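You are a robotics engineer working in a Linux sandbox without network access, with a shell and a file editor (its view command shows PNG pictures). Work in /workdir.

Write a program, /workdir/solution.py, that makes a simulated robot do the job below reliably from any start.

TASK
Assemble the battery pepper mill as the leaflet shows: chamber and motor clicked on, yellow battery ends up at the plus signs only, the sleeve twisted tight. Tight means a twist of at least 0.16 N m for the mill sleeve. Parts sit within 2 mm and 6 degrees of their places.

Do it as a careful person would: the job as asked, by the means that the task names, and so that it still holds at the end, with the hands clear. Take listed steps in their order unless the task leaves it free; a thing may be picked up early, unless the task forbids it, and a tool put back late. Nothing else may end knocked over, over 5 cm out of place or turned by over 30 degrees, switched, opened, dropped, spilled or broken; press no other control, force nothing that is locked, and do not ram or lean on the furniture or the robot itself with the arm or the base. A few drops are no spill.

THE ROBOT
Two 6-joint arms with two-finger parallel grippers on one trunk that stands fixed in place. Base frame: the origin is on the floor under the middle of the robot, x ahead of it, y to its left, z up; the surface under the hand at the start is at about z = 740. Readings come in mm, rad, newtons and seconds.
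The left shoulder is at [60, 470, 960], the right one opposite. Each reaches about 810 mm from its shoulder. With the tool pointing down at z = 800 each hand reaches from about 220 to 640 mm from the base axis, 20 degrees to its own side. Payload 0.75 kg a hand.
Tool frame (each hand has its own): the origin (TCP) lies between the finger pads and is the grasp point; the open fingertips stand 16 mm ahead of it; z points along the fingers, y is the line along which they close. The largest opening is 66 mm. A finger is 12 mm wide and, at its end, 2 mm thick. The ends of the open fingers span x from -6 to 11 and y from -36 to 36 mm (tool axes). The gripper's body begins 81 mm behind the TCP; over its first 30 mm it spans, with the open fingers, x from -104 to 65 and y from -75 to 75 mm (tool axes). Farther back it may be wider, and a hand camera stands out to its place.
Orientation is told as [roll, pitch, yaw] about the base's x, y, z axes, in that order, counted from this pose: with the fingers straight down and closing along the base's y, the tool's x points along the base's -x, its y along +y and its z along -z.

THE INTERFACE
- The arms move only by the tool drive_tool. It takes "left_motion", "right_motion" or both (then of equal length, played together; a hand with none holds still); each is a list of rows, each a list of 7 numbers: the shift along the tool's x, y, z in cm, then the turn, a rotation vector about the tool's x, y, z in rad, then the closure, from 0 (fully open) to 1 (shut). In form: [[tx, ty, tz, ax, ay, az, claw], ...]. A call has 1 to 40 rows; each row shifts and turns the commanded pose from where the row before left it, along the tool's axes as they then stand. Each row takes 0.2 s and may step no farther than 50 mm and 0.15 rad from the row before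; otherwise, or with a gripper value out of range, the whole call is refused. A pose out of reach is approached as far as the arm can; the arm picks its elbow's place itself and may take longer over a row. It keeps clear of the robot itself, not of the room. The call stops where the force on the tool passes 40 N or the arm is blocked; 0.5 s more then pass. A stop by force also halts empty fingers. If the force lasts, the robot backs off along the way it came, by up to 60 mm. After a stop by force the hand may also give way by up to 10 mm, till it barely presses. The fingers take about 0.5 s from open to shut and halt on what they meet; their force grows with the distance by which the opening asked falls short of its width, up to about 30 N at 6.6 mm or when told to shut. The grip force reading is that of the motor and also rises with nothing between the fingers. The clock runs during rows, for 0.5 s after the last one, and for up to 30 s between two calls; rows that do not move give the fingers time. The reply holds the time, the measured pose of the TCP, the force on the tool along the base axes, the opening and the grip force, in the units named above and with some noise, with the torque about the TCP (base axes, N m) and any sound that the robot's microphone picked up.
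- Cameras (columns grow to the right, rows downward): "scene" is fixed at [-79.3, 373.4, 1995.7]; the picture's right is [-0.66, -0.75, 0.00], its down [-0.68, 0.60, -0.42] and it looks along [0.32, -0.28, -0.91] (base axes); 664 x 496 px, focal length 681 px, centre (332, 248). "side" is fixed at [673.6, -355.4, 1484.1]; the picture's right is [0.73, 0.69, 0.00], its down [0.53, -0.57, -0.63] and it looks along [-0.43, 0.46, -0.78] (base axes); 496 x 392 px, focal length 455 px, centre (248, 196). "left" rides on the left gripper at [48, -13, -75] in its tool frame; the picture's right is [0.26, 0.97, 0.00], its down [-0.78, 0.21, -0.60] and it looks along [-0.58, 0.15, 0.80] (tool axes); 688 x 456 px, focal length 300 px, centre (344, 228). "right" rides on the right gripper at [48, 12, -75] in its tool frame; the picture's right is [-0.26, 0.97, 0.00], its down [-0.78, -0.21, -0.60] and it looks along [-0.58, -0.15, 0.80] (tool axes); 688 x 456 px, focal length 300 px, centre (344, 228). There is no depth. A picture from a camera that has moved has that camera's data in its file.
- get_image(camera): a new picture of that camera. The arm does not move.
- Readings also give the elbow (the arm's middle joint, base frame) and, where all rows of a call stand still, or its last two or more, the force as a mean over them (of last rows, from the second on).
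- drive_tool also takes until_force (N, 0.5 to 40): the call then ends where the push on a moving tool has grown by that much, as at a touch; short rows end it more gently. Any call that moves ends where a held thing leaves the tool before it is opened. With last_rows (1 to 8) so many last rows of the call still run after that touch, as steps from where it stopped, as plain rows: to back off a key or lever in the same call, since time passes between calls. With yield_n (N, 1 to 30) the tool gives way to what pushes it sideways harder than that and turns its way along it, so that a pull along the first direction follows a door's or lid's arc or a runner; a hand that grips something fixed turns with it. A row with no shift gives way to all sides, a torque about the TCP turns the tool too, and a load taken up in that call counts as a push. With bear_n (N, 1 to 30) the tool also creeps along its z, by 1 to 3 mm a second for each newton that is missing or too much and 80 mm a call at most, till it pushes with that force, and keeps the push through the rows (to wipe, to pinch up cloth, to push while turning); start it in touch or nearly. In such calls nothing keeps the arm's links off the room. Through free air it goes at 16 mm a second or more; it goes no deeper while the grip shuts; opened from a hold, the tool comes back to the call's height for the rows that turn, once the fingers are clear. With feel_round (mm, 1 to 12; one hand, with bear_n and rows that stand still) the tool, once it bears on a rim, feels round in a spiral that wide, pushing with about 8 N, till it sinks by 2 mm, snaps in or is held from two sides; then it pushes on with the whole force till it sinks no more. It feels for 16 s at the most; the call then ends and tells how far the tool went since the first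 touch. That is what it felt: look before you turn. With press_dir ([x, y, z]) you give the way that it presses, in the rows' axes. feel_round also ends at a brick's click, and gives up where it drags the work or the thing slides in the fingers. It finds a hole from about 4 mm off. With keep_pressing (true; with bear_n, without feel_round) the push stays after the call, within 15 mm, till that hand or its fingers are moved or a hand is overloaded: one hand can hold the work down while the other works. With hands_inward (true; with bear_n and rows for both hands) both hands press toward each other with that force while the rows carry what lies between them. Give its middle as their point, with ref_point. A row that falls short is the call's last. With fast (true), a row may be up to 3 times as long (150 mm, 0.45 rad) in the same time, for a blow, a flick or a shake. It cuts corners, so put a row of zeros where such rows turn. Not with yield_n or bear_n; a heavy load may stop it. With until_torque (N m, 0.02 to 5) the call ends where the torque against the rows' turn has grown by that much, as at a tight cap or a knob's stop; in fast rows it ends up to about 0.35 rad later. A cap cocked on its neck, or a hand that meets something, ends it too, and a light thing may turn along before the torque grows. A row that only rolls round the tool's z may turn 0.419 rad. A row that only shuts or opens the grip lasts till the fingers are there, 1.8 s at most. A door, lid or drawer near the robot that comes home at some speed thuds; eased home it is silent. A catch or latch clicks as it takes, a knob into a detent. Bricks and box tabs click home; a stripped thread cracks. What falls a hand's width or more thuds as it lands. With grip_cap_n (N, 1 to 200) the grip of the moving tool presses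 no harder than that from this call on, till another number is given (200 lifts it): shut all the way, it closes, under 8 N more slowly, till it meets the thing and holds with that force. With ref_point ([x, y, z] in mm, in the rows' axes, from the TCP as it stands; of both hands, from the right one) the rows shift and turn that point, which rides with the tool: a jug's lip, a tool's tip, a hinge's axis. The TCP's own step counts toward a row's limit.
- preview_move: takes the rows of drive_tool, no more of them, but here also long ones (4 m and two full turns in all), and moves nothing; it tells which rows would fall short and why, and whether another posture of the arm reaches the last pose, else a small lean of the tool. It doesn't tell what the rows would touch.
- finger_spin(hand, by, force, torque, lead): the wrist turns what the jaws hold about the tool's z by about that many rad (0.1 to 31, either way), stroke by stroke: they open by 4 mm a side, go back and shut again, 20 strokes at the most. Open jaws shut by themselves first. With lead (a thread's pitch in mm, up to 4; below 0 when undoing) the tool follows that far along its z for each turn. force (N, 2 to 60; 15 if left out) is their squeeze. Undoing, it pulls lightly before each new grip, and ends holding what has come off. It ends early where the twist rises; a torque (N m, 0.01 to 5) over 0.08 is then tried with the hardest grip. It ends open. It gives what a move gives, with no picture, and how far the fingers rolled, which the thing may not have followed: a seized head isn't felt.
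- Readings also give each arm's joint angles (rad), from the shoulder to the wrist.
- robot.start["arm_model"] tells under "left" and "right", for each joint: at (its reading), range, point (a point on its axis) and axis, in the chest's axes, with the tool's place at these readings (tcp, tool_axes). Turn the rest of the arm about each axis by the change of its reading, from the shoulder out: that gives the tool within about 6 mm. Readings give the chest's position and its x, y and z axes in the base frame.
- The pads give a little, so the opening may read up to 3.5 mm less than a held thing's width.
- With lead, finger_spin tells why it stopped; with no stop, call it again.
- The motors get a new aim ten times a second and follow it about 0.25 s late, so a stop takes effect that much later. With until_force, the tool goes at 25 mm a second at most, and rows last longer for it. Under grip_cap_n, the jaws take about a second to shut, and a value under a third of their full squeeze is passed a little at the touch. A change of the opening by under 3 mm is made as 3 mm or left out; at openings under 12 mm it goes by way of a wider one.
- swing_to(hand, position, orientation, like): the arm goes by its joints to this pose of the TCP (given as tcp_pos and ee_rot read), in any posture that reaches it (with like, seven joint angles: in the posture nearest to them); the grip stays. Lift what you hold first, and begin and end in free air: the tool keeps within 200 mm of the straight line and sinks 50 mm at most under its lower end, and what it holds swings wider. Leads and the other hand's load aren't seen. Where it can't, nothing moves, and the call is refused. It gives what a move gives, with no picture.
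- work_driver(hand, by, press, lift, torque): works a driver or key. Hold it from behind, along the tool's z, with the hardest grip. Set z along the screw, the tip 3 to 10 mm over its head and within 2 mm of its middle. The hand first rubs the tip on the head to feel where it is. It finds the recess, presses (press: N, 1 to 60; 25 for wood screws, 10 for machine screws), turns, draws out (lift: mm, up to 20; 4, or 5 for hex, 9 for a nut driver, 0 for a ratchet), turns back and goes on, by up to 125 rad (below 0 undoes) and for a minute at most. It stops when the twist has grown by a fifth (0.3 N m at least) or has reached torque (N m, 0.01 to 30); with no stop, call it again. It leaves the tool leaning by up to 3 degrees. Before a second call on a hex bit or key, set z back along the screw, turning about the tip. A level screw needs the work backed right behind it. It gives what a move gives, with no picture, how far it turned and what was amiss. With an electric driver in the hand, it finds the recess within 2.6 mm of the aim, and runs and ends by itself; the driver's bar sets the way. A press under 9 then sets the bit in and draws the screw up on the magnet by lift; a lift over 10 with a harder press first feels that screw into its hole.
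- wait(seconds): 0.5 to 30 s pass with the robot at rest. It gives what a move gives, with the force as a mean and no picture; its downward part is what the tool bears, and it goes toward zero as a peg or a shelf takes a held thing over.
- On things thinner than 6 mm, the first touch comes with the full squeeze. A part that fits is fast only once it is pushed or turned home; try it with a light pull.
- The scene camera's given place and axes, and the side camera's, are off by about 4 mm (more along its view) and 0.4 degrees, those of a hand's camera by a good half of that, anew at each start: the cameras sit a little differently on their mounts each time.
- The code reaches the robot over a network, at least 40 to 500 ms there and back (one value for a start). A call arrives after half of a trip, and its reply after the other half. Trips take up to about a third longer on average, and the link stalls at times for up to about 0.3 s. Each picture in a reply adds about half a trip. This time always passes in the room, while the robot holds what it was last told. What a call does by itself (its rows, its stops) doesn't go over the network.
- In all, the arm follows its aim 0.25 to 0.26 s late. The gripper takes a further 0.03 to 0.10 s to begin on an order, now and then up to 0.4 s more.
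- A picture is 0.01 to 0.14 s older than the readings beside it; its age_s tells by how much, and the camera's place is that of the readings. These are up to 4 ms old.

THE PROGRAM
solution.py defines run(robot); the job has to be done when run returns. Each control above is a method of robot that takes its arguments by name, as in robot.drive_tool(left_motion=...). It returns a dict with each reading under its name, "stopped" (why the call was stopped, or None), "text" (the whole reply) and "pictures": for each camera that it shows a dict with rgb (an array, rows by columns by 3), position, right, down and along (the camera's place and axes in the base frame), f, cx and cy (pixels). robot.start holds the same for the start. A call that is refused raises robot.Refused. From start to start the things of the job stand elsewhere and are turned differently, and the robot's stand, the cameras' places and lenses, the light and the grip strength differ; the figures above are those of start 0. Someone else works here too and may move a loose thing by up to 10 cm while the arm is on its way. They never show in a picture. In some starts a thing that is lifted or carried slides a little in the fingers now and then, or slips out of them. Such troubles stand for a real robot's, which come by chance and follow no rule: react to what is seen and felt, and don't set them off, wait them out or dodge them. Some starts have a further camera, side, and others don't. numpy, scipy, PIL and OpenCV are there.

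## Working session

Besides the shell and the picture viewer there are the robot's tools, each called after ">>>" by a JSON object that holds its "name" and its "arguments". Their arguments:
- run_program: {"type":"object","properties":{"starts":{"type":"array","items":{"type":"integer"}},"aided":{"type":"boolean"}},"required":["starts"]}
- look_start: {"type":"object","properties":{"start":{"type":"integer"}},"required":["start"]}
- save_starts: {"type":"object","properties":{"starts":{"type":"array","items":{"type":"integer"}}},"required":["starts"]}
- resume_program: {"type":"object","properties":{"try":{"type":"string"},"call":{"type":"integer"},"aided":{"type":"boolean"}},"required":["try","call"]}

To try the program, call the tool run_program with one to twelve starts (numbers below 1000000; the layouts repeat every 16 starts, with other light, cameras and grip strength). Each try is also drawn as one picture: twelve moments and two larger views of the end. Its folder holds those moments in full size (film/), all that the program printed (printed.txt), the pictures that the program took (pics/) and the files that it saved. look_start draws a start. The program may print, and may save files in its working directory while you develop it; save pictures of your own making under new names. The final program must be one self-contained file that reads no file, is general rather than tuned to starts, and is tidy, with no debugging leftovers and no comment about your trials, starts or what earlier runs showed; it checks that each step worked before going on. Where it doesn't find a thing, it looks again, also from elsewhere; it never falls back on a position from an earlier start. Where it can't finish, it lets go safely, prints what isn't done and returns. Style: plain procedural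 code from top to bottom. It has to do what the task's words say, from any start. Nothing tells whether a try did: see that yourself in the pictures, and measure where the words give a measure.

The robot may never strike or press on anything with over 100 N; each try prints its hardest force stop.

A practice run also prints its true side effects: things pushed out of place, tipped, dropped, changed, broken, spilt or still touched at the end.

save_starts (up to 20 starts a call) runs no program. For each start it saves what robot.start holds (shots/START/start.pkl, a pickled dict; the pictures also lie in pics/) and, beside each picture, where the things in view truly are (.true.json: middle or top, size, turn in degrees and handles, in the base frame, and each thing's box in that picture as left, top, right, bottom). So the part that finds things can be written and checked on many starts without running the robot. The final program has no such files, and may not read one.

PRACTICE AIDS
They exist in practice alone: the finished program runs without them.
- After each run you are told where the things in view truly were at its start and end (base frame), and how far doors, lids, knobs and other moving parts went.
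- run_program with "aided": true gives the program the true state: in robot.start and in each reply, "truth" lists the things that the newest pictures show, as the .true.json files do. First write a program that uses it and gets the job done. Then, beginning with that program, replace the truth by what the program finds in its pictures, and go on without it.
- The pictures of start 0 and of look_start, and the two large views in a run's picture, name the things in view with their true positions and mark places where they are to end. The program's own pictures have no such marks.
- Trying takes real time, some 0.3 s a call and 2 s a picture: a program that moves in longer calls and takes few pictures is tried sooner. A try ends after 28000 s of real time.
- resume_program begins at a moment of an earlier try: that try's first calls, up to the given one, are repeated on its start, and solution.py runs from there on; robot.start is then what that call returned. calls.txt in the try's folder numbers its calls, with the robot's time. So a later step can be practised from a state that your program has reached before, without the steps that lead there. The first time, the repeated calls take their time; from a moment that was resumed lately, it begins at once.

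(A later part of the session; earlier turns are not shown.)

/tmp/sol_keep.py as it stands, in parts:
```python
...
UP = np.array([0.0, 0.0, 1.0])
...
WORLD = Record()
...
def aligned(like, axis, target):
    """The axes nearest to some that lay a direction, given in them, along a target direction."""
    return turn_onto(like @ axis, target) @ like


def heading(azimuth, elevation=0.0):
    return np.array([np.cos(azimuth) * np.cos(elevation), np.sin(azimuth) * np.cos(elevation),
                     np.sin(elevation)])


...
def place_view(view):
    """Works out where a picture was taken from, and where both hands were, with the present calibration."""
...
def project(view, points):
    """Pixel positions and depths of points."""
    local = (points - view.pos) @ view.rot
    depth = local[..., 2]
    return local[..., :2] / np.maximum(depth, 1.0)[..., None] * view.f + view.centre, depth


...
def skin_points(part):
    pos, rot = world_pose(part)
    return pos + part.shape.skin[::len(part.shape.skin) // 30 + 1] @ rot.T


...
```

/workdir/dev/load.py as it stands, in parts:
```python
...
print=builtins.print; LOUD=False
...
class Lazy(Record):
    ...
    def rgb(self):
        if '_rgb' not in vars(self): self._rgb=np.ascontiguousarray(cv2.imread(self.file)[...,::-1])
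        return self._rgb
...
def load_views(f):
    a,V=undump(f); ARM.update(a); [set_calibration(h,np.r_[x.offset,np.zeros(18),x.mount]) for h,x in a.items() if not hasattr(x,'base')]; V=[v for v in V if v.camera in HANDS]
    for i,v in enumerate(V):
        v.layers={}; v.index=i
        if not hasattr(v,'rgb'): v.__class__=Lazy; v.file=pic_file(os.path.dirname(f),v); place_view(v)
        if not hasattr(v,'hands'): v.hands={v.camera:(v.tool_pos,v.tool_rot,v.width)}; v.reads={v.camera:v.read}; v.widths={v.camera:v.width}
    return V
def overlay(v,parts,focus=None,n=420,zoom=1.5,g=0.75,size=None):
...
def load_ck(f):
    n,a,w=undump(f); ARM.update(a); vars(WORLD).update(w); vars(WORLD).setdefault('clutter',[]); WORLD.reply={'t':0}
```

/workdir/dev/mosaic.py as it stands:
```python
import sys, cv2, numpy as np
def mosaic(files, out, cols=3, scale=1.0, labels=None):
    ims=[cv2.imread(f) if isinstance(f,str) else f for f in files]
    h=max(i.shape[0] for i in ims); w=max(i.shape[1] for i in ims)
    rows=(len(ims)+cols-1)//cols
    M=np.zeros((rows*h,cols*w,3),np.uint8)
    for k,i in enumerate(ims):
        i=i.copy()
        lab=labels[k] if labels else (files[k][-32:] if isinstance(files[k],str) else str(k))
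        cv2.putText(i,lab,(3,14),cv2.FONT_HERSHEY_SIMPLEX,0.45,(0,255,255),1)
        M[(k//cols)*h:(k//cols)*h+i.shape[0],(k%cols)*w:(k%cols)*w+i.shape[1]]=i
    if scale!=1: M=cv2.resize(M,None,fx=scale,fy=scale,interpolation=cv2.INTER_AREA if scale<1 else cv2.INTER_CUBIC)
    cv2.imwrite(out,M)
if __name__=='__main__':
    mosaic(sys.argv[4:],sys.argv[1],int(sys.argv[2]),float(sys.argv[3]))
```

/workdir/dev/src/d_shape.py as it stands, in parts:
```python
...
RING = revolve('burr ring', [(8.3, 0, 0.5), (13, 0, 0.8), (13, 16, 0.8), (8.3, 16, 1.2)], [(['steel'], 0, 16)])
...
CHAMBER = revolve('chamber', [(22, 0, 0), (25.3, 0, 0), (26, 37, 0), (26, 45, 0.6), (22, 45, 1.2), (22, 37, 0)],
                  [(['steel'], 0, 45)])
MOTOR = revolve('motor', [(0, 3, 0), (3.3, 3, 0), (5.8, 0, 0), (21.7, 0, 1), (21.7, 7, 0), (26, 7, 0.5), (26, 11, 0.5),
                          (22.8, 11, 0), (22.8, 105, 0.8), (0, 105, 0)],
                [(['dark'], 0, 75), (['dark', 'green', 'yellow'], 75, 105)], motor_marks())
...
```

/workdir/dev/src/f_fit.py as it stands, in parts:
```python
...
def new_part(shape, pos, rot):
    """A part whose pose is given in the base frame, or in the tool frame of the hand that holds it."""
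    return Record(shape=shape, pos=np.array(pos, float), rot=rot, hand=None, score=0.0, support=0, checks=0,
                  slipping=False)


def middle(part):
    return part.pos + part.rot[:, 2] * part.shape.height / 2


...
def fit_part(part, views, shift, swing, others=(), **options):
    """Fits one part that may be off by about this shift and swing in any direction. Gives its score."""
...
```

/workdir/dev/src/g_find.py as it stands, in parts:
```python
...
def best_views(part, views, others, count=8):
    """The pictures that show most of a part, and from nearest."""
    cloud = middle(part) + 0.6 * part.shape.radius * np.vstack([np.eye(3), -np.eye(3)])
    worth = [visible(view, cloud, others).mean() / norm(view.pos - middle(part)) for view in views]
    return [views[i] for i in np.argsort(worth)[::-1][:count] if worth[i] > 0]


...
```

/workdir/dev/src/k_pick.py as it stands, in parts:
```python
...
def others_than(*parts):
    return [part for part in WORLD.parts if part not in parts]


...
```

View /workdir/dev/m1.png

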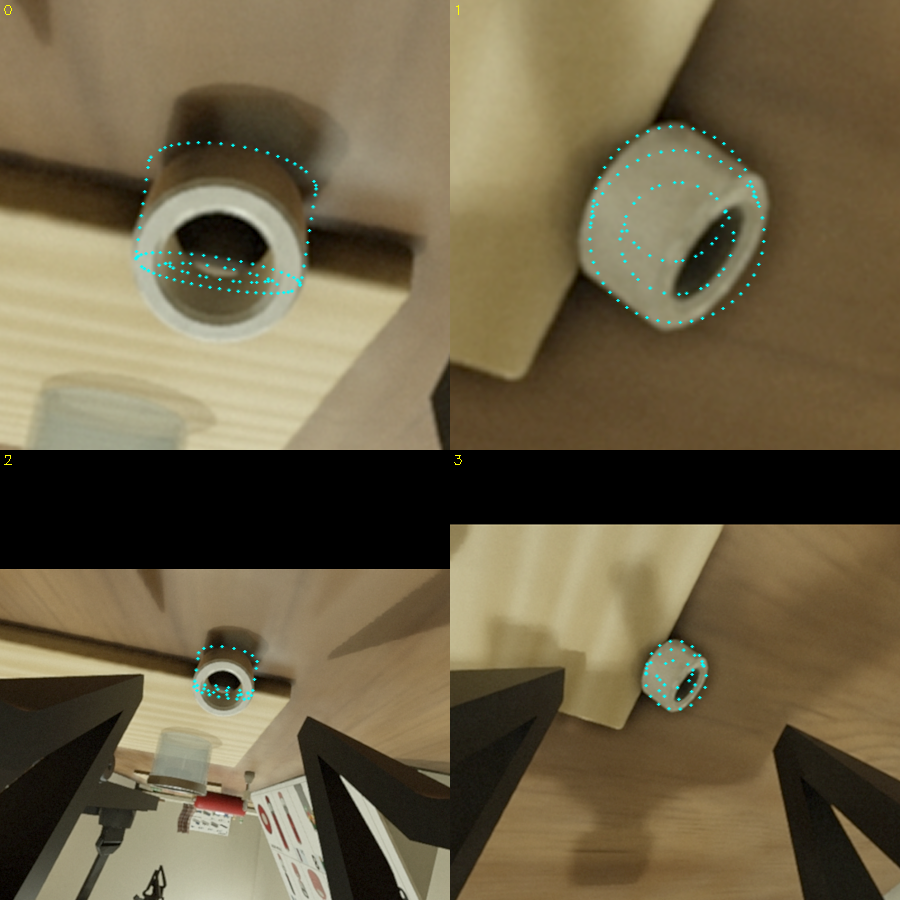

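```bash
cd /workdir; cat > /tmp/c3.py <<'E'
exec(open('dev/load.py').read())
import time
run='runs/043_start230'
V=load_views(run+'/views.pkl'); load_ck(run+'/ck_5.pkl')
vs=[v for v in V if 243<v.n<=255]
for v in vs: place_view(v)
r=[p for p in WORLD.parts if p.shape is RING][0]
others=others_than(r)
def with_axis(part,axis):
    return new_part(part.shape, middle(part)-axis*part.shape.height/2, aligned(part.rot,UP,axis))
axes=[UP]+[heading(a,np.radians(e)) for e,n in ((65,6),(35,10),(0,6)) for a in np.arange(n)*(2 if e else 1)*np.pi/n]
for name,views in (('close',vs),('survey',best_views(r,[v for v in V if v.n<=84],others))):
    for v in views: place_view(v)
    t=time.time(); res=[]
    for ax in axes:
        p=with_axis(r,ax); fit_part(p,views,2.5,0.15,others,starts=50); s1=p.score; fit_part(p,views,2.0,0.1,others); res.append(p)
        print(name,ax.round(2),'%.2f %.2f'%(s1,p.score),p.support,middle(p).round(1),p.rot[:,2].round(2))
    print(time.time()-t)
    if name=='close':
        b=max(res,key=lambda p:p.score*p.support**.5)
        ims=[overlay(v,[b],size=35,n=450) for v in vs]
mosaic(ims,'dev/m1.png',2)
E
python3 /tmp/c3.py; cat dev/src/j_*
```

```text
close [0. 0. 1.] 0.31 0.31 229 [452.1 449.1 753.9] [-0.09 -0.07  0.99]
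close [0.42 0.   0.91] 0.24 0.28 210 [454.  449.7 751.2] [0.29 0.27 0.92]
close [0.21 0.37 0.91] 0.56 0.57 231 [452.5 449.9 753.7] [0.04 0.56 0.82]
close [-0.21  0.37  0.91] 0.53 0.58 228 [452.5 449.9 753.7] [0.03 0.55 0.83]
close [-0.42  0.    0.91] 0.25 0.26 227 [451.4 448.3 754. ] [-0.41 -0.11  0.9 ]
close [-0.21 -0.37  0.91] 0.30 0.31 222 [451.9 447.6 755.4] [-0.09 -0.28  0.96]
close [ 0.21 -0.37  0.91] 0.23 0.22 204 [452.8 451.9 749.1] [-0.   -0.46  0.89]
close [0.82 0.   0.57] 0.22 0.22 222 [454.  451.1 753.6] [ 0.83 -0.    0.56]
close [0.66 0.48 0.57] 0.21 0.21 217 [451.2 451.7 752.2] [0.64 0.42 0.65]
close [0.25 0.78 0.57] 0.42 0.41 174 [452.1 447.2 750.6] [0.14 0.85 0.51]
close [-0.25  0.78  0.57] 0.28 0.29 224 [454.1 450.3 751.1] [-0.17  0.73  0.66]
close [-0.66  0.48  0.57] 0.23 0.26 210 [451.1 448.9 752.5] [-0.55  0.42  0.72]
close [-0.82  0.    0.57] 0.26 0.29 173 [452.9 450.4 751.2] [-0.91 -0.1   0.41]
close [-0.66 -0.48  0.57] 0.23 0.29 180 [453.  450.2 751.5] [-0.74 -0.34  0.59]
close [-0.25 -0.78  0.57] 0.27 0.29 226 [452.7 448.  753.1] [-0.32 -0.64  0.7 ]
close [ 0.25 -0.78  0.57] 0.25 0.27 231 [452.2 449.1 753.8] [ 0.3  -0.65  0.7 ]
close [ 0.66 -0.48  0.57] 0.28 0.28 173 [453.9 450.9 750.4] [ 0.59 -0.5   0.63]
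close [1. 0. 0.] 0.28 0.30 161 [451.9 453.2 746.2] [ 1.    0.04 -0.08]
close [0.87 0.5  0.  ] 0.24 0.24 216 [453.3 448.7 750.5] [0.88 0.48 0.02]
close [0.5  0.87 0.  ] 0.26 0.29 215 [453.8 451.6 750.5] [ 0.38  0.9  -0.19]
close [0. 1. 0.] 0.28 0.28 219 [453.1 451.5 750.3] [ 0.16  0.97 -0.15]
close [-0.5   0.87  0.  ] 0.21 0.22 221 [453.2 450.  752.8] [-0.59  0.79 -0.18]
close [-0.87  0.5   0.  ] 0.19 0.19 222 [451.1 452.1 750.9] [-0.86  0.51 -0.05]
1.3586077690124512
survey [0. 0. 1.] 0.40 0.44 291 [452.1 448.7 752.4] [-0.01  0.18  0.98]
survey [0.42 0.   0.91] 0.27 0.28 291 [452.5 450.3 749.8] [ 0.39 -0.11  0.92]
survey [0.21 0.37 0.91] 0.65 0.66 266 [451.8 448.5 754.8] [0.05 0.55 0.84]
survey [-0.21  0.37  0.91] 0.64 0.65 269 [451.8 448.4 755. ] [0.04 0.54 0.84]
survey [-0.42  0.    0.91] 0.34 0.36 302 [454.  451.2 750. ] [-0.28 -0.31  0.91]
survey [-0.21 -0.37  0.91] 0.35 0.35 297 [453.4 451.5 749.7] [-0.16 -0.37  0.92]
survey [ 0.21 -0.37  0.91] 0.35 0.34 301 [452.  450.2 751.3] [ 0.06 -0.41  0.91]
survey [0.82 0.   0.57] 0.27 0.29 285 [452.4 448.9 753. ] [ 0.73 -0.24  0.64]
survey [0.66 0.48 0.57] 0.22 0.23 282 [454.6 453.6 752.4] [0.63 0.58 0.51]
survey [0.25 0.78 0.57] 0.53 0.54 272 [452.2 449.2 752.3] [0.08 0.66 0.75]
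survey [-0.25  0.78  0.57] 0.48 0.52 271 [452.4 449.4 751.8] [0.   0.67 0.74]
survey [-0.66  0.48  0.57] 0.22 0.23 274 [452.4 450.  751.5] [-0.72  0.35  0.6 ]
survey [-0.82  0.    0.57] 0.32 0.32 277 [452.2 450.2 751. ] [-0.84 -0.03  0.54]
survey [-0.66 -0.48  0.57] 0.30 0.33 319 [452.5 449.2 753.3] [-0.46 -0.47  0.75]
survey [-0.25 -0.78  0.57] 0.33 0.34 301 [452.5 450.3 751.1] [-0.19 -0.67  0.72]
survey [ 0.25 -0.78  0.57] 0.26 0.26 299 [451.6 449.4 750.2] [ 0.25 -0.74  0.62]
survey [ 0.66 -0.48  0.57] 0.29 0.30 290 [453.2 449.4 751.3] [ 0.62 -0.48  0.62]
survey [1. 0. 0.] 0.18 0.20 276 [453.9 449.8 749.8] [ 1.    0.07 -0.04]
survey [0.87 0.5  0.  ] 0.26 0.26 287 [451.8 450.  752.5] [0.87 0.49 0.05]
survey [0.5  0.87 0.  ] 0.32 0.34 310 [452.6 449.  752.6] [ 0.35  0.9  -0.25]
survey [0. 1. 0.] 0.29 0.31 305 [452.  450.2 753.2] [ 0.11  0.98 -0.15]
survey [-0.5   0.87  0.  ] 0.23 0.23 290 [453.4 450.6 752.1] [-0.58  0.81 -0.04]
survey [-0.87  0.5   0.  ] 0.20 0.21 283 [453.1 450.3 750.2] [-0.75  0.64 -0.16]
3.4999563694000244
# ---------------------------------------------------------------- the mill

# The parts in the order of the leaflet.
ORDER = [FOOT, RING, SHAFT, CHAMBER, MOTOR, BATTERY, BATTERY, BATTERY, BATTERY, SLEEVE]
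# For each part: the height of its lower end over the foot's, and the heights over that at which it first
# has to be in line, at which it meets its opening, and to which it has to come while it is held.
SEATS = {RING: (25, 16, 16, 11), SHAFT: (25, 16, 16, 0), CHAMBER: (34.2, 49, 7, 0), MOTOR: (72, 11, 7, 0),
         BATTERY: (141, 39, 36, 30), SLEEVE: (86, 113, 91, 0)}
THREAD_LENGTH = 3.0


def on_mill(shape):
    return next((part for part in WORLD.mill if part.shape is shape), None)


def seat_on(foot, shape, well=None):
    """Where a part belongs over the foot. The batteries for the minus wells go in upside down."""
    height, clear, entry, release = SEATS[shape]
    seat = new_part(shape, foot.pos + height * foot.rot[:, 2], foot.rot)
    if shape is BATTERY:
        seat.pos += on_mill(MOTOR).rot @ (WELLS[well] * [1, 1, 0])
        seat = seat if well in PLUS_WELLS else flipped(seat)
    seat.clear, seat.hover, seat.entry, seat.release = clear, clear + 25, entry, release
    return seat


def next_seat():
    count, shape = len(WORLD.mill), ORDER[len(WORLD.mill)]
    return seat_on(WORLD.mill[0], shape, WORLD.wells[count - ORDER.index(BATTERY)] if shape is BATTERY else None)


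# ---------------------------------------------------------------- choosing a grip

WIDTH = {FOOT: 52, RING: 26, SHAFT: 11, CHAMBER: 52, MOTOR: 45.6, BATTERY: 14, SLEEVE: 52}
# For each part: the heights at which it may be held, the best one first, and how far ahead of the TCP
# that point may then lie.
GRIPS = {FOOT: ((21,), (5,)), RING: ((14.5,), (11.5,)), SHAFT: ((35.5,), (11, 14)), CHAMBER: ((35,), (5,)),
         MOTOR: ((50, 65, 80, 95, 25), (4, 10)), BATTERY: ((25.2, 28.2, 22.2, 38, 12), (12.3, 13.8)),
         SLEEVE: ((85, 105, 65, 118, 25), (4, 10))}
# These parts drop into place by themselves once their ends are in. For each: the least and an ample gap
# between the fingers and the mill.
DROPPING = {RING: (-2, 2), BATTERY: (0, 3)}
AZIMUTHS = np.radians(np.arange(0, 360, 10))


def opening_for(shape):
    return min(WIDTH[shape] + 24, FULL_OPENING)


def new_grip(shape, lean, roll, height, reach):
    """A way to hold a part, as its pose in the tool frame. At lean 0 the fingers come from over its top."""
    rot = tool_axes(0.0, np.pi / 2 - lean, roll)
    grip = new_part(shape, [0, 0, reach] - height * rot[2], rot.T)
    grip.reach = reach
    return grip


def grips(shape):
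    """All ways to hold a part, each with how well it is liked. A big part should not point at the hand's camera."""
    heights, reaches = GRIPS[shape]
    for lean, roll, height, reach in itertools.product(np.radians(steps(0, 180, 15)), (0, np.pi), heights, reaches):
        grip = new_grip(shape, lean, roll, height, reach)
        grip.pos[0] += PAD_MIDDLE
        skin = grip.pos + shape.skin @ grip.rot.T
        in_the_way = shape.height > 100 and abs(grip.rot[:, 2] @ unit(camera_mount('left')[0] * [1, 0, 1])) > 0.9
        if min(solid_distance(solid, skin).min() for solid in BODY) > 8 and (lean > 0 or roll == 0):
            balance = 1 / (1 + ((height - heights[0]) / 35) ** 2)
            yield (1 - 0.1 * lean) * balance * 0.5 ** (in_the_way + reaches.index(reach)), grip


def stand_off(grip):
    """How far the hand has to draw back for its fingertips to be well clear of the part."""
    skin = grip.pos + grip.shape.skin @ grip.rot.T
    return FINGERTIP - skin[np.abs(skin[:, 0]) < 20, 2].min(initial=grip.reach) + 24


def way_out(grip, rot):
    """The shift that takes open fingers clear of a part that they have put on the mill."""
    return 40 * UP if grip.shape is BATTERY else -stand_off(grip) * rot[..., 2]


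def tool_poses(grip, pos, rot):
    """Poses of the tool that go with a grip and the part's pose, turned all round the part's axis."""
    axes = rot @ about(2, AZIMUTHS) @ grip.rot.T
    return pos - axes @ grip.pos, axes


def ease(hand, pos, rot, shifts):
    """How comfortably (up to 1) the arm takes tool poses and these shifts from them, and the postures."""
    q = np.array([inverse(hand, pos + shift, rot) for shift in [0] + shifts])
    comfort = np.minimum(ramp(leeway(q), 0.03, 0.3), ramp(q[..., 2], 0.45, 1.0)).min(axis=0)
    return np.where(np.abs(q - q[0]).max(axis=(0, 2)) < 0.9, comfort, 0), q


def roominess(hand, postures, limits, width, ignore):
    """From 0 to 1: how the gaps round an arm in some postures compare with the least and the ample ones."""
    gaps = [clearance(hand, q, width, ignore=ignore, other=parked(OTHER[hand])) for q in postures]
    return np.sqrt(np.minimum.reduce([ramp(gap, *limit) for gap, limit in zip(gaps, limits)]))


def table_options(hand, grip, place, ignore, least=0.0):
    """For each azimuth: how good a grip is to take a part from a place, or to set it down there (0: no good).

    Also gives the postures at the place, drawn back from it, and lifted.
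    """
    pos, rot = tool_poses(grip, place.pos + 2 * UP * bool(grip.hand), upright_to(place.rot[:, 2]))
    value, q = ease(hand, pos, rot, [-stand_off(grip) * rot[..., 2], 40 * UP])
    value *= ramp(-rot[:, 2, 2], 0, 0.4) * (1 - ramp(np.abs(rot[:, 2, 1]), 0.1, 0.7))
    good = value > least
    value[~good] = 0
    if good.any():
        value[good] *= roominess(hand, [q[0, good], q[:2, good].mean(axis=0), q[1, good]],
                                 [(-0.5, 8), (3, 10), (8, 18)], opening_for(grip.shape), ignore)
        if grip.shape is BATTERY:
            value[good] *= roominess(hand, [q[0, good]], [(0.5, 1.5)], WIDTH[BATTERY], ignore)
    return value, q


def seat_options(hand, grip, seat, ignore, least=0.0):
    """For each azimuth: how good a grip is to bring a part to its seat.

    Also gives the postures at the seat, hovering over it, and drawn away from it.
    """
    pos, rot = tool_poses(grip, seat.pos + seat.release * UP, seat.rot)
    value, q = ease(hand, pos, rot, [(seat.hover - seat.release) * UP, way_out(grip, rot)])
    good = value > least
    value[~good] = 0
    if good.any():
        tightest = DROPPING.get(grip.shape, (-1.5 if grip.hand else 0.5, 6))
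        value[good] *= roominess(hand, q[:, good], [tightest, (8, 18), (5, 15)], WIDTH[grip.shape] + 5, ignore)
    return value, q


def ways_for(options, place, ignore):
    """The ways to hold a part at a place, the best first: (value, hand, grip)."""
    ways = [(liking * options(hand, grip, place, ignore)[0].max(), hand, grip)
            for liking, grip in grips(place.shape) for hand in HANDS]
    ways = [(value * (1 - whim), hand, grip) for (value, hand, grip), whim in zip(ways, whims(len(ways))) if value > 0]
    return sorted(ways, key=lambda way: -way[0])


def takes(part, ignore):
    return [(1.0, part.hand, part)] if part.hand else ways_for(table_options, part, ignore)


def best_way(ways, options, goal, ignore, least=0.0):
    """Of some ways to hold a part, the best one that also serves at a goal: (value, hand, grip)."""
    best = (least, None, None)
    for value, hand, grip in ways:
        if value > best[0]:
            value *= options(hand, grip, goal, ignore, best[0] / value)[0].max()
            best = max(best, (value, hand, grip), key=lambda way: way[0])
    return best


def choose(hand, value, q, task):
    """The best of the options that the arm can get to; it goes there. Gives the option's index."""
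    worth = value * (1 - whims(len(value))) - np.nan_to_num(sweep(q, posture(hand))) / 20000
    for i in np.argsort(-np.where(value > 0, worth, -9))[:4]:
        path = plan_path(hand, q[i]) if value[i] > 0 else None
        if path:
            take_path(hand, path)
            return i
    raise Trouble(f'the {hand} hand finds no way to {task}')


# ---------------------------------------------------------------- room on the table

def room_at(points, ignore):
    """The level distance from some points to the nearest thing that stands or lies on the table."""
    things = [part.pos + part.shape.skin @ part.rot.T for part in WORLD.parts if part not in ignore and not part.hand]
    things = np.concatenate(things + [post.corners for post in WORLD.posts] + [np.zeros((1, 3))])
    room = norm(points[..., None, :2] - things[:, :2]).min(axis=-1)
    return np.minimum.reduce([room] + [solid_distance(solid, points) for solid in WORLD.stands + WORLD.clutter])


def level_room(points):
    """The distance from some points to the nearest edge of a board."""
    edges = ndimage.maximum_filter(WORLD.floor, 3) != ndimage.minimum_filter(WORLD.floor, 3)
    return CELL * ndimage.distance_transform_edt(~edges)[cells(points)]


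def floor_spots(low, high, step):
    spots = grid_points(low, high, step, [0.0]).reshape(-1, 3)
    spots[:, 2] = WORLD.floor[cells(spots)]
    return spots


def table_places(part, hands):
    """Free, level places within the reach of some hands to set a part down at, standing or lying."""
    shape, spots = part.shape, floor_spots((260, -225), (490, 400), 15.0)
    worth = np.minimum(room_at(spots, [part]), 110) + np.minimum(level_room(spots), 15 + shape.height / 2)
    worth -= 0.15 * norm(spots[:, :2] - [360, 80])
    worth -= 2 * (np.min([norm(spots - SHOULDER[hand]) for hand in hands], axis=0) - 640).clip(min=0)
    worth -= (170 - norm(spots - mill_site(part).pos)).clip(min=0) + 2 * (WORLD.edge + 100 - spots[:, 0]).clip(min=0)
    for _ in range(6):
        spot = spots[worth.argmax()]
        worth[norm(spots - spot) < 70] = -np.inf
        for axis in [UP] * (shape is not BATTERY) + list(heading(AZIMUTHS[::3], 0 * AZIMUTHS[::3]).T):
            place = new_part(shape, spot + resting_height(shape, axis) * UP - axis * shape.height / 2, upright_to(axis))
            skin = place.pos + shape.skin @ place.rot.T
            if room_at(skin, [part]).min() > 25 and level_room(skin).min() > 6 and skin[:, 0].min() > WORLD.edge + 30:
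                yield place


def stopover(part, onward):
    """The best way to take a part to a place on the table: (value, hand, grip, place).

    Onward is a function that tells how good a place is for going on from there.
    """
    ways, best = takes(part, [part]), (0.0, None, None, None)
    for place in table_places(part, {way[1] for way in ways}) if ways else ():
        value, hand, grip = best_way(ways, table_options, place, [part], best[0])
        if hand:
            best = max(best, (min(value, onward(place)), hand, grip, place), key=lambda way: way[0])
            if best[0] > min(0.7 * ways[0][0], 0.3):
                break
    return best


def stopover_toward(part, options, goal):
    """The best stopover for a part that is then to be taken on to a goal."""
    arrivals = ways_for(options, goal, [part])
    return stopover(part, lambda place: best_way(arrivals, table_options, place, [part])[0])


TURNER, HOLDER = 'left', 'right'
TURNING_GRIP = new_grip(SLEEVE, 0.0, 0.0, 105, 4)
HOLDING_GRIPS = [new_grip(MOTOR, np.radians(lean), 0.0, 3, 5) for lean in (80, 75, 70)]


def mill_worth(spots, ignore):
    """From 0 to 1: how good some spots are for the mill to stand at, for both arms' reach and for room."""
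    value = np.ones(len(spots))
    for hand, grip in ((TURNER, TURNING_GRIP), (HOLDER, HOLDING_GRIPS[1])):
        pos, rot = tool_poses(grip, spots[:, None] + SEATS[grip.shape][0] * UP, np.eye(3))
        rot = np.tile(rot, (len(spots), 1, 1))
        comfort = ease(hand, pos.reshape(-1, 3), rot, [-stand_off(grip) * rot[..., 2]])[0]
        value = np.minimum(value, comfort.reshape(len(spots), -1).max(axis=1))
    for part in WORLD.parts:
        if part.shape in (MOTOR, BATTERY, SLEEVE) and part not in ignore and not part.hand:
            value *= 0.2 + 0.8 * ramp(norm(spots - middle(part)), 80, 100 if part.shape is MOTOR else 125)
            for end in middle(part) + np.outer([-80, 80], part.rot[:, 2]) if part.shape is BATTERY else ():
                value *= 0.2 + 0.8 * ramp(norm(spots - end), 55, 80)
    value *= ramp(norm(spots[:, :2] - [340, 100]), 500, 0) * ramp(spots[:, 0], 230, 300)
    value *= ramp(spots[:, 0] - WORLD.edge, 30, 55)
    return value * ramp(room_at(spots, ignore), 32, 65) * ramp(level_room(spots), 25, 36)


def mill_site(*ignore):
    """The foot, if it stands well where it is, or else the best place for it."""
    if WORLD.mill:
        return WORLD.mill[0]
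    feet, spots = loose_parts(FOOT), floor_spots((285, 20), (450, 200), 10.0)
    worth = mill_worth(spots, [*feet, *ignore])
    for foot in feet:
        if foot.rot[2, 2] > 0.995 and not foot.hand:
            if mill_worth(foot.pos[None], [foot, *ignore])[0] >= min(0.5, 0.7 * worth.max()):
                return foot
    return new_part(FOOT, spots[worth.argmax()], np.eye(3))
```

```bash
cd /workdir; grep -v "DEV fit\|DEV labels" runs/043_start228/log.txt | cut -c1-220 | head -40; sed -n 60,100p runs/043_start228/calls.txt | cut -c1-160; ls runs/043_start228/film
```

```text
DEV cal 607 2398 0.31161863951491575 0.42978721356820343 [ 4.7   0.83 -0.78] [ 0.26 -1.44  0.23]
DEV cal 829 3310 0.41491339737855537 0.4100923307200155 [ 4.56  0.74 -0.81] [ 0.43 -1.5   0.16]
DEV cal 793 3189 0.3000934559123742 0.2960347246948612 [ 4.55  0.84 -0.63] [ 0.39 -1.45  0.14]
DEV stand 90 [-0.86  0.07  0.5 ] [687. 115. 738.] 0.9333333333333333
DEV edge 288.0 [ 7  7  4  3  3  3  3  2  3  3  3  3  3  3  4  4  4  4  5  5  6  6  6  6  5  5  5  5  4  5  7 56 58  5  4  4  4  4  4  3  2  4  4  4  4  4  4  3  3  4  3  4  6]
DEV board 0.64 [490. 332. 750.] (190, 200)
DEV board 0.63 [ 504. -104.  750.] (200, 200)
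DEV next board 0.11
DEV found sleeve [([597.0, -70.0, 776.0], 0.76)]
DEV found foot [([507.0, 113.0, 761.0], 0.83)]
DEV found motor [([358.0, 396.0, 769.0], 0.65)]
DEV found battery [([455.0, -128.0, 757.0], 0.64)]
DEV found battery [([455.0, -82.0, 756.0], 0.6)]
DEV found battery [([454.0, -174.0, 757.0], 0.59)]
DEV found battery [([455.0, -36.0, 757.0], 0.62)]
DEV found burr ring [([548.0, 344.0, 758.0], 0.85)]
DEV found chamber [([493.0, 397.0, 773.0], 0.65), ([522.0, -340.0, 762.0], 0.25)]
DEV found burr shaft [([604.0, 186.0, 770.0], 0.67)]
CHECKPOINT 1 call 84 t 160.7
=== mill 0 [] cpu 57 MB 450
DEV secure motor 0.3302413740423535 left (array([410. , 285. , 802.5]), array([0., 0., 1.]))
DEV locate motor 1 2 0.01 0.01 0.01 0.02 0.02 0.02 0.01 best 0.57 [0. 0. 0.] 0.0
DEV examine motor [(0.01, 591, 100), (0.01, 573, 81)] [ 0.1 -0.7  0.5] [357.8 395.5 769.6]
178 s: the motor is not where it was taken to be
CHECKPOINT 2 call 94 t 183.5
=== mill 0 [] cpu 63 MB 450
DEV board 0.64 [490. 332. 750.] (190, 200)
DEV board 0.62 [ 504. -104.  750.] (200, 200)
DEV next board 0.1
DEV locate sleeve 1 5 0.64 best 0.64 [ 0.8  0.4 -0.4] 0.1
DEV locate foot 1 5 0.71 best 0.71 [-0.  -0.1 -0.1] 0.1
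DEV locate battery 1 5 0.49 best 0.49 [ 0.  -0.1  0. ] 0.1
DEV locate battery 1 5 0.48 best 0.48 [-0.1 -0.2 -0. ] 0.0
DEV locate battery 1 5 0.52 best 0.52 [-0.  -0.1  0.2] 0.0
DEV locate battery 1 5 0.46 best 0.46 [ 0.   0.1 -0.4] 0.1
DEV locate burr ring 1 5 0.71 best 0.71 [-0.2 -0.1  0.2] 0.0
DEV locate chamber 1 5 0.11 best 0.60 [0. 0. 0.] 0.0
DEV locate burr shaft 1 5 0.56 best 0.56 [-0.4  0.1  0.5] 0.1
DEV found motor [([597.0, -333.0, 768.0], 0.12), ([130.0, -201.0, 764.0], 0.1)]
DEV found chamber [([515.0, 411.0, 773.0], 0.7), ([522.0, -340.0, 761.0], 0.27)]
60 91.4 s wait
61 91.9 s get_image
62 95.0 s drive_tool
63 96.4 s wait
64 96.9 s get_image
65 99.0 s drive_tool
66 100.4 s wait
67 100.8 s get_image
68 104.4 s drive_tool
69 105.8 s wait
70 106.3 s get_image
71 109.2 s drive_tool
72 110.6 s wait
73 111.0 s get_image
74 113.3 s drive_tool
75 114.9 s wait
76 115.3 s get_image
77 117.5 s drive_tool
78 118.8 s wait
79 119.3 s get_image
80 123.5 s drive_tool
81 125.0 s wait
82 125.4 s get_image
83 129.3 s drive_tool
84 160.7 s wait
85 167.9 s drive_tool
86 169.4 s wait
87 169.8 s get_image
88 172.7 s drive_tool
89 176.2 s drive_tool
90 177.6 s wait
91 178.0 s get_image
92 180.7 s wait
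93 182.2 s wait
94 183.5 s wait
95 184.7 s drive_tool
96 187.5 s drive_tool
97 191.5 s drive_tool
98 192.9 s wait
99 193.3 s get_image
100 194.9 s drive_tool
00_0s.png
01_47s.png
02_96s.png
03_241s.png
04_383s.png
05_595s.png
06_819s.png
07_1019s.png
08_1256s.png
09_1739s.png
10_2145s.png
11_2585s.png
```

View /workdir/runs/043_start228/film.png

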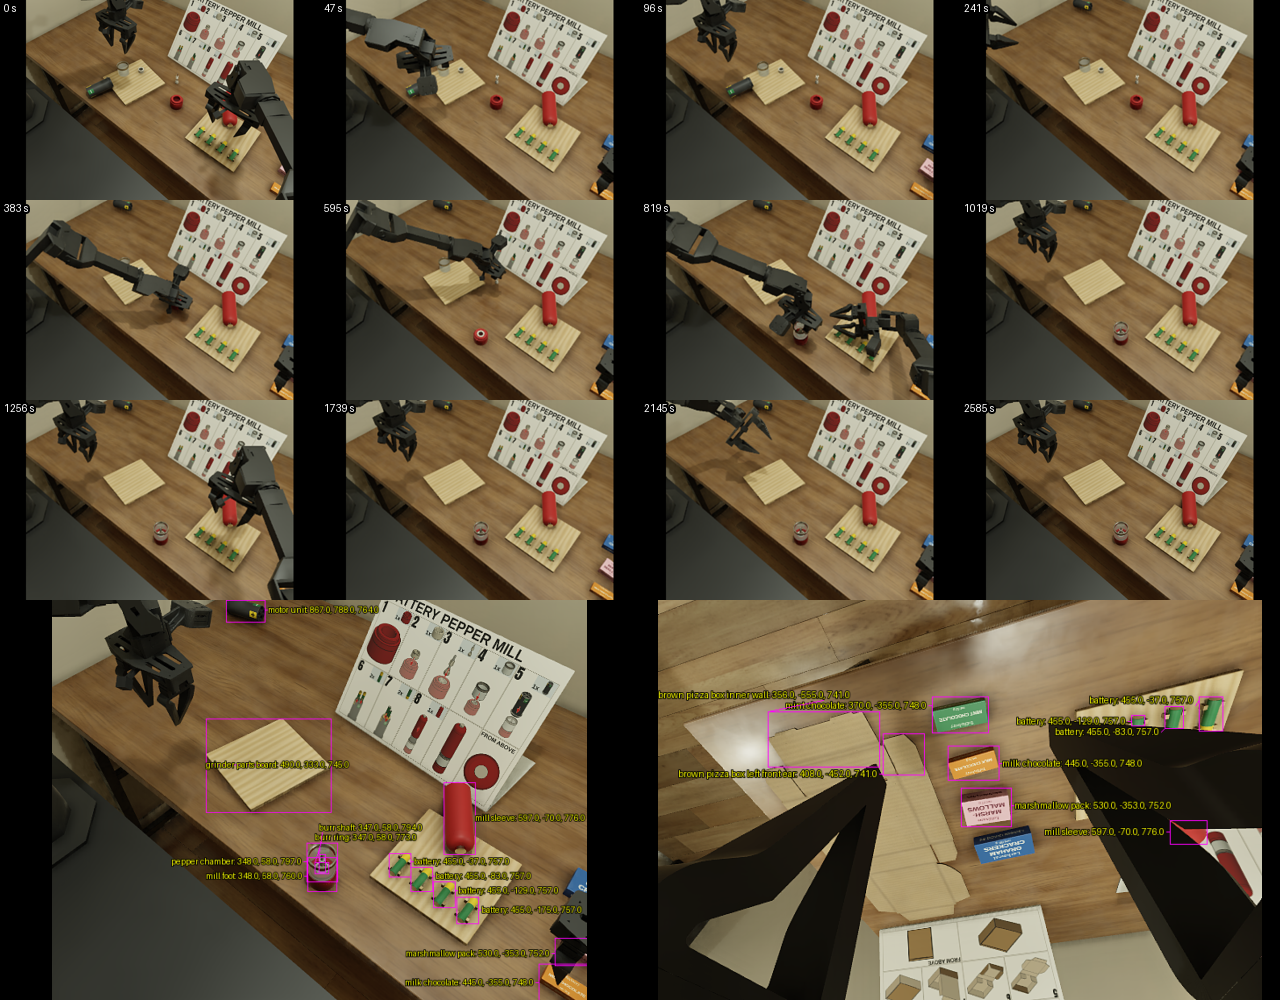

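```bash
cd /workdir; cat > /tmp/c4.py <<'E'
exec(open('dev/load.py').read())
run='runs/043_start228'
V=load_views(run+'/views.pkl'); load_ck(run+'/ck_1.pkl')
vs=[v for v in V if 60<v.n<=99]
ims=[];labs=[]
for v in vs:
    place_view(v)
    im=np.clip((v.rgb[...,::-1]/255.)**.75*265,0,255).astype(np.uint8).copy()
    for p in WORLD.parts:
        if p.shape in (MOTOR,CHAMBER):
            px,d=project(v,skin_points(p))
            for x,dd in zip(px[::3],d[::3]):
                if dd>0 and np.abs(x).max()<3000: cv2.circle(im,(int(x[0]),int(x[1])),1,(255,255,0),-1)
    ims.append(cv2.resize(im,(516,342))); labs.append('%d %s %s'%(v.n,v.camera,v.pos.round()))
mosaic(ims[-9:],'dev/m1.png',3,labels=labs[-9:])
E
python3 /tmp/c4.py; cat dev/src/i_*; sed -n 1,200p dev/src/h_*
```

```text
# ---------------------------------------------------------------- looking closely

def camera_postures(hand, target, distances):
    """Postures from which a hand's camera sees a point beyond its fingertips."""
    distance, *angles = np.reshape(np.meshgrid(distances, np.arange(0, 360, 20), (0, 15, 30, 50, 70, 90),
                                               (0, 180, 90, -90)), (4, -1))
    rot, (place, axes) = tool_axes(*np.radians(angles)), camera_mount(hand)
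    aim = place + distance[:, None] * (axes @ unit(np.array([0, -0.3, 1])))
    q = inverse(hand, target - np.einsum('nij,nj->ni', rot, aim), rot)
    return q[leeway(q) > 0.08]


def planned_view(hand, q):
    """Where a picture in this posture would be taken from."""
    (pos, rot), (place, axes), partner = forward(hand, q), camera_mount(hand, ARM[hand].mount), OTHER[hand]
    hands = {hand: (pos, rot, ARM[hand].width), partner: (*tool_pose(partner), ARM[partner].width)}
    return Record(camera=hand, pos=pos + rot @ place, rot=rot @ axes, hands=hands, f=300.0,
                  centre=np.array([344, 228]), rgb=np.empty((456, 688, 0)))


def information(eyes, target):
    """How well pictures from these places fix a point, in each direction."""
    sight = eyes - target
    across = np.eye(3) - 0.95 * unit(sight)[..., :, None] * unit(sight)[..., None, :]
    return across * (150 / norm(sight)[..., None, None]) ** 1.5


def whims(count):
    """Small random costs, so that a step that has failed is tried in another way."""
    return 0.15 * min(WORLD.troubles, 3) * WORLD.rng.random(count)


def look_at(hand, points, views=(), ignore=(), distance=130.0, others=(None,), steepest=1.0):
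    """A picture of some points, from where it adds most to the views at hand; None if there is no such place.

    The parts to ignore hide nothing. The arm stays clear of the other one in each of the other postures.
    """
    target, parts = points.mean(axis=0), [part for part in WORLD.parts if part not in ignore]
    if ARM[hand].width < FULL_OPENING - 3 and not ARM[hand].held:
        set_opening(hand, FULL_OPENING)
    known = 0.03 * np.eye(3) + sum(information(view.pos, target) * visible(view, points, parts).mean()
                                   for view in views)
    q = camera_postures(hand, target, distance * np.array([1, 1.3, 1.7, 2.3]))
    pos, rot = forward(hand, q)
    eyes = pos + rot @ camera_mount(hand)[0]
    gains = information(eyes, target)
    costs = sweep(q, posture(hand)) / 2500 + 6 * (unit(eyes - target)[:, 2] - steepest).clip(min=0) + whims(len(q))
    hopes, choices = np.log(np.linalg.det(known + gains)) - costs, []
    for i in np.argsort(-hopes):
        if len(choices) > 2 and hopes[i] < max(choices)[0]:
            break
        if all(clearance(hand, q[i], load=ARM[hand].held, other=other)[0] > 22 for other in others):
            share = visible(planned_view(hand, q[i]), points, parts).mean()
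            if share > 0.3:
                choices.append((np.log(np.linalg.det(known + share ** 2 * gains[i])) - costs[i], i))
    for _, i in sorted(choices, reverse=True)[:3]:
        path = plan_path(hand, q[i])
        if path:
            take_path(hand, path)
            return steady_look(hand)
    return None


def steady_look(hand):
    pause()
    return look(hand)


def skin_points(part):
    pos, rot = world_pose(part)
    return pos + part.shape.skin[::len(part.shape.skin) // 30 + 1] @ rot.T


def inspect(hand, part, count, views=()):
    """Takes more close pictures of a part."""
    views = list(views)
    for _ in range(count):
        view = look_at(hand, skin_points(part), views, [part], 110 + 0.5 * part.shape.height, steepest=0.9)
        views += [view] if view else []
    return views


# ---------------------------------------------------------------- keeping clear of things

TRUNK = [hull([(x, y, z) for y in span for x, z in ((-200, 500), (-200, top), (back, top), (192, ledge), (192, 500))])
         for span, back, top, ledge in (((-340, 340), 90, 960, 848), ((330, 620), 135, 1020, 900),
                                        ((-620, -330), 135, 1020, 900))]
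LINK = convex([(-30, -40, 40, -40, 40), (330, -40, 40, -40, 40)], 400)
TRAVEL_GAP = 20.0


def arm_solids(hand, q):
    """A hand and its forearm as convex solids, each with the frame that it is given in."""
    _, joints, pos, rot = chain(hand, q)
    solids = [(solid, pos, rot) for solid in BODY]
    for side in (1, -1):
        solids += [(solid, pos + side * ARM[hand].width / 2 * rot[:, 1], rot * [1, side, 1]) for solid in FINGER]
    for start, end in (joints[1:3], joints[2:4]):
        solids.append((LINK, start, upright_to(unit(end - start))))
    return solids


def clearance(hand, q, width=None, load=None, ignore=(), other=None, aloft=False):
    """The smallest gap between an arm and anything else, for each of some postures.

    The load is the part in the hand, if it is to count; other is the posture of the other arm.
    Aloft, the gap to the table counts for less, so that ways lead high over whatever lies there.
    """
    q, width = np.atleast_2d(q), ARM[hand].width if width is None else width
    finger = np.concatenate([solid.skin for solid in FINGER + FINGER_END]) + [0, width / 2, 0]
    local = [finger, finger * [1, -1, 1]] + [solid.skin for solid in BODY]
    local = np.concatenate(local + ([load.pos + load.shape.skin @ load.rot.T] if load else []))
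    _, joints, pos, rot = chain(hand, q)
    forearm = joints[:, 2, None] + np.linspace(0, 1, 8)[:, None] * (joints[:, 3] - joints[:, 2])[:, None]
    points = np.concatenate([pos[:, None] + local @ rot.transpose(0, 2, 1), forearm], axis=1).astype(np.float32)
    padding = np.r_[ramp(local[:, 2], -20, -70) * 6, np.full(8, 42.0)]
    gap = (points[..., 2] - WORLD.floor[cells(points)] - padding) * (0.3 if aloft else 1) + padding
    partner = OTHER[hand]
    things = [(solid, np.zeros(3), np.eye(3)) for solid in WORLD.stands + WORLD.clutter + WORLD.posts + TRUNK]
    things += arm_solids(partner, posture(partner) if other is None else other)
    things += [(part.shape, *world_pose(part)) for part in WORLD.parts + WORLD.decoys * WORLD.in_doubt
               if part.hand != hand and part not in ignore]
    coordinates = points.transpose(0, 2, 1).copy()
    low, high = coordinates.min(axis=2) - 70, coordinates.max(axis=2) + 70
    for thing, origin, axes in things:
        round_part = hasattr(thing, 'field')
        corners = origin + (thing.skin if round_part else thing.corners) @ axes.T
        near = np.all((low < corners.max(axis=0)) & (high > corners.min(axis=0)), axis=1)
        if near.any():
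            distance = shape_distance if round_part else solid_distance
            gap[near] = np.minimum(gap[near], distance(thing, (points[near] - origin) @ axes))
    return (gap - padding).min(axis=1)


def sweep(a, b):
    """About how far the gripper's parts go between two postures."""
    return norm((b - a) * [500, 500, 450, 250, 300, 110])


def plan_path(hand, goal):
    """Postures to pass through on the way to the goal: two random trees, grown until they meet, or None."""
    ends, load = np.array([posture(hand), goal]), ARM[hand].held
    end_gaps = clearance(hand, ends, load=load, aloft=True)

    def free_share(a, b):
        line = np.linspace(a, b, int(sweep(a, b) / 14) + 2)
        needed = (end_gaps - 1.5 + 0.06 * sweep(line[:, None], ends)).min(axis=1).clip(max=TRAVEL_GAP)
        for first in range(0, len(line), 24):
            blocked = clearance(hand, line[first:first + 24], load=load, aloft=True) < needed[first:first + 24]
            if blocked.any():
                return max(first + blocked.argmax() - 2, 0) / (len(line) - 1)
        return 1.0

    def grow(tree, target):
        branch = min(tree, key=lambda b: sweep(b[-1], target))
        share = free_share(branch[-1], target)
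        if share > 0:
            tree.append(branch + [branch[-1] + share * (target - branch[-1])])
        return share

    rng, trees = WORLD.rng, [[[ends[0]]], [[ends[1]]]]
    if end_gaps[1] < 1:
        return None
    if free_share(*ends) == 1:
        return [goal]
    for attempt in range(300):
        side = attempt % 2
        target = ends[side] + rng.random() * (ends[1 - side] - ends[side]) * (attempt % 4 > 1)
        target = target + (0.3 + attempt / 100) * rng.normal([0, -0.7, 0, 0, 0, 0], [0.5, 0.4, 0.5, 0.5, 0.5, 0.5])
        if grow(trees[side], target.clip(JOINT_LOW, JOINT_HIGH)) and grow(trees[1 - side], trees[side][-1][-1]) == 1:
            path, short = trees[0][-1] + trees[1][-1][-2::-1], [ends[0]]
            while len(path) > 1:
                skip = next((i for i in range(len(path) - 1, 1, -1) if free_share(path[0], path[i]) == 1), 1)
                path = path[skip:]
                short.append(path[0])
            return short[1:]
    return None


def take_path(hand, path):
    for via in path:
        follow(hand, [via])
    print('DEV arrived', hand, len(path), (tool_pose(hand)[0] - forward(hand, path[-1])[0]).round(1), np.degrees(norm(turn_vector(tool_pose(hand)[1] @ forward(hand, path[-1])[1].T))).round(1), (1000 * (posture(hand) - path[-1])).round(), path[-1]) if LOUD > 2 else 0  # DEV


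def travel(hand, goal):
    """Takes an arm to a posture through free air."""
    path = plan_path(hand, goal)
    if not path:
        raise Trouble(f'there is no free way for the {hand} hand')
    take_path(hand, path)


def parked(hand):
    return mirrored_posture(hand, PARKING)


def park(hand):
    if sweep(posture(hand), parked(hand)) > 40:
        travel(hand, parked(hand))


def line_to(hand, pos, rot, spacing=12.0):
    """Postures along the straight line from the tool's present pose to this one."""
    q, (start, axes), path = posture(hand), tool_pose(hand), []
    swing = turn_vector(rot @ axes.T)
    for share in np.linspace(0, 1, int(max(norm(pos - start), 150 * norm(swing)) / spacing) + 2)[1:]:
        q = posture_near(hand, start + share * (pos - start), turn(share * swing) @ axes, q)
        path.append(q)
    return path


def shift_hand(hand, shift):
    """A straight move that keeps the tool's orientation."""
    pos, rot = tool_pose(hand)
    follow(hand, line_to(hand, pos + shift, rot), fine=True)


def withdraw(hand):
    """Takes a hand that is close to something away from it: upward with a load, else where there is most room."""
    load = ARM[hand].held
    for _ in range(6):
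        if clearance(hand, posture(hand), load=load)[0] > (TRAVEL_GAP if load else 12):
            break
        pos, rot = tool_pose(hand)
        ways = [UP] if load else [-rot[:, 2], UP]
        shift_hand(hand, 25 * max(ways, key=lambda way: clearance(hand, line_to(hand, pos + 25 * way, rot)).mean()))


def glide(hand, pos, rot, point, way):
    """Advances a point of the tool along a line to its place in this pose, in short, corrected steps.

    Tells how far short of it the tool has stayed. Where something blocks it, it takes the push off again.
    """
    arm = ARM[hand]
    lag, friction, unloaded, waited = 0.0, 6.0, arm.command, 0
    for _ in range(90):
        miss = pose_error(hand, pos, rot, point)[0]
        left = miss @ way
        aside, step = miss - left * way, min(left, np.clip(left / 4, 1.5, 8.0))
        TRACE.append('%.1f(%.1f,%.1f|%.0f)' % (left, norm(aside), lag, -arm.force @ way))  # DEV
        if left < 0.4:
            break
        if norm(aside) > 2.5 and waited < 4:
            nudge(hand, point, 0.6 * aside, rot)
            waited += 1
            continue
        nudge(hand, point, step * way + 0.5 * aside, rot)
        gained, push = left - pose_error(hand, pos, rot, point)[0] @ way, -arm.force @ way
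        lag = lag + step - gained if gained < 0.4 * step else 0.0
        if lag == 0:
            friction, unloaded = max(push, 0.7 * friction + 0.3 * push), arm.command
        elif lag > 14 or (lag > 2 and push > friction + 3):
            drive(hand, [unloaded])
            break
    print('DEV glide', *TRACE) if LOUD > 1 else 0; TRACE.clear()  # DEV
    return left
```

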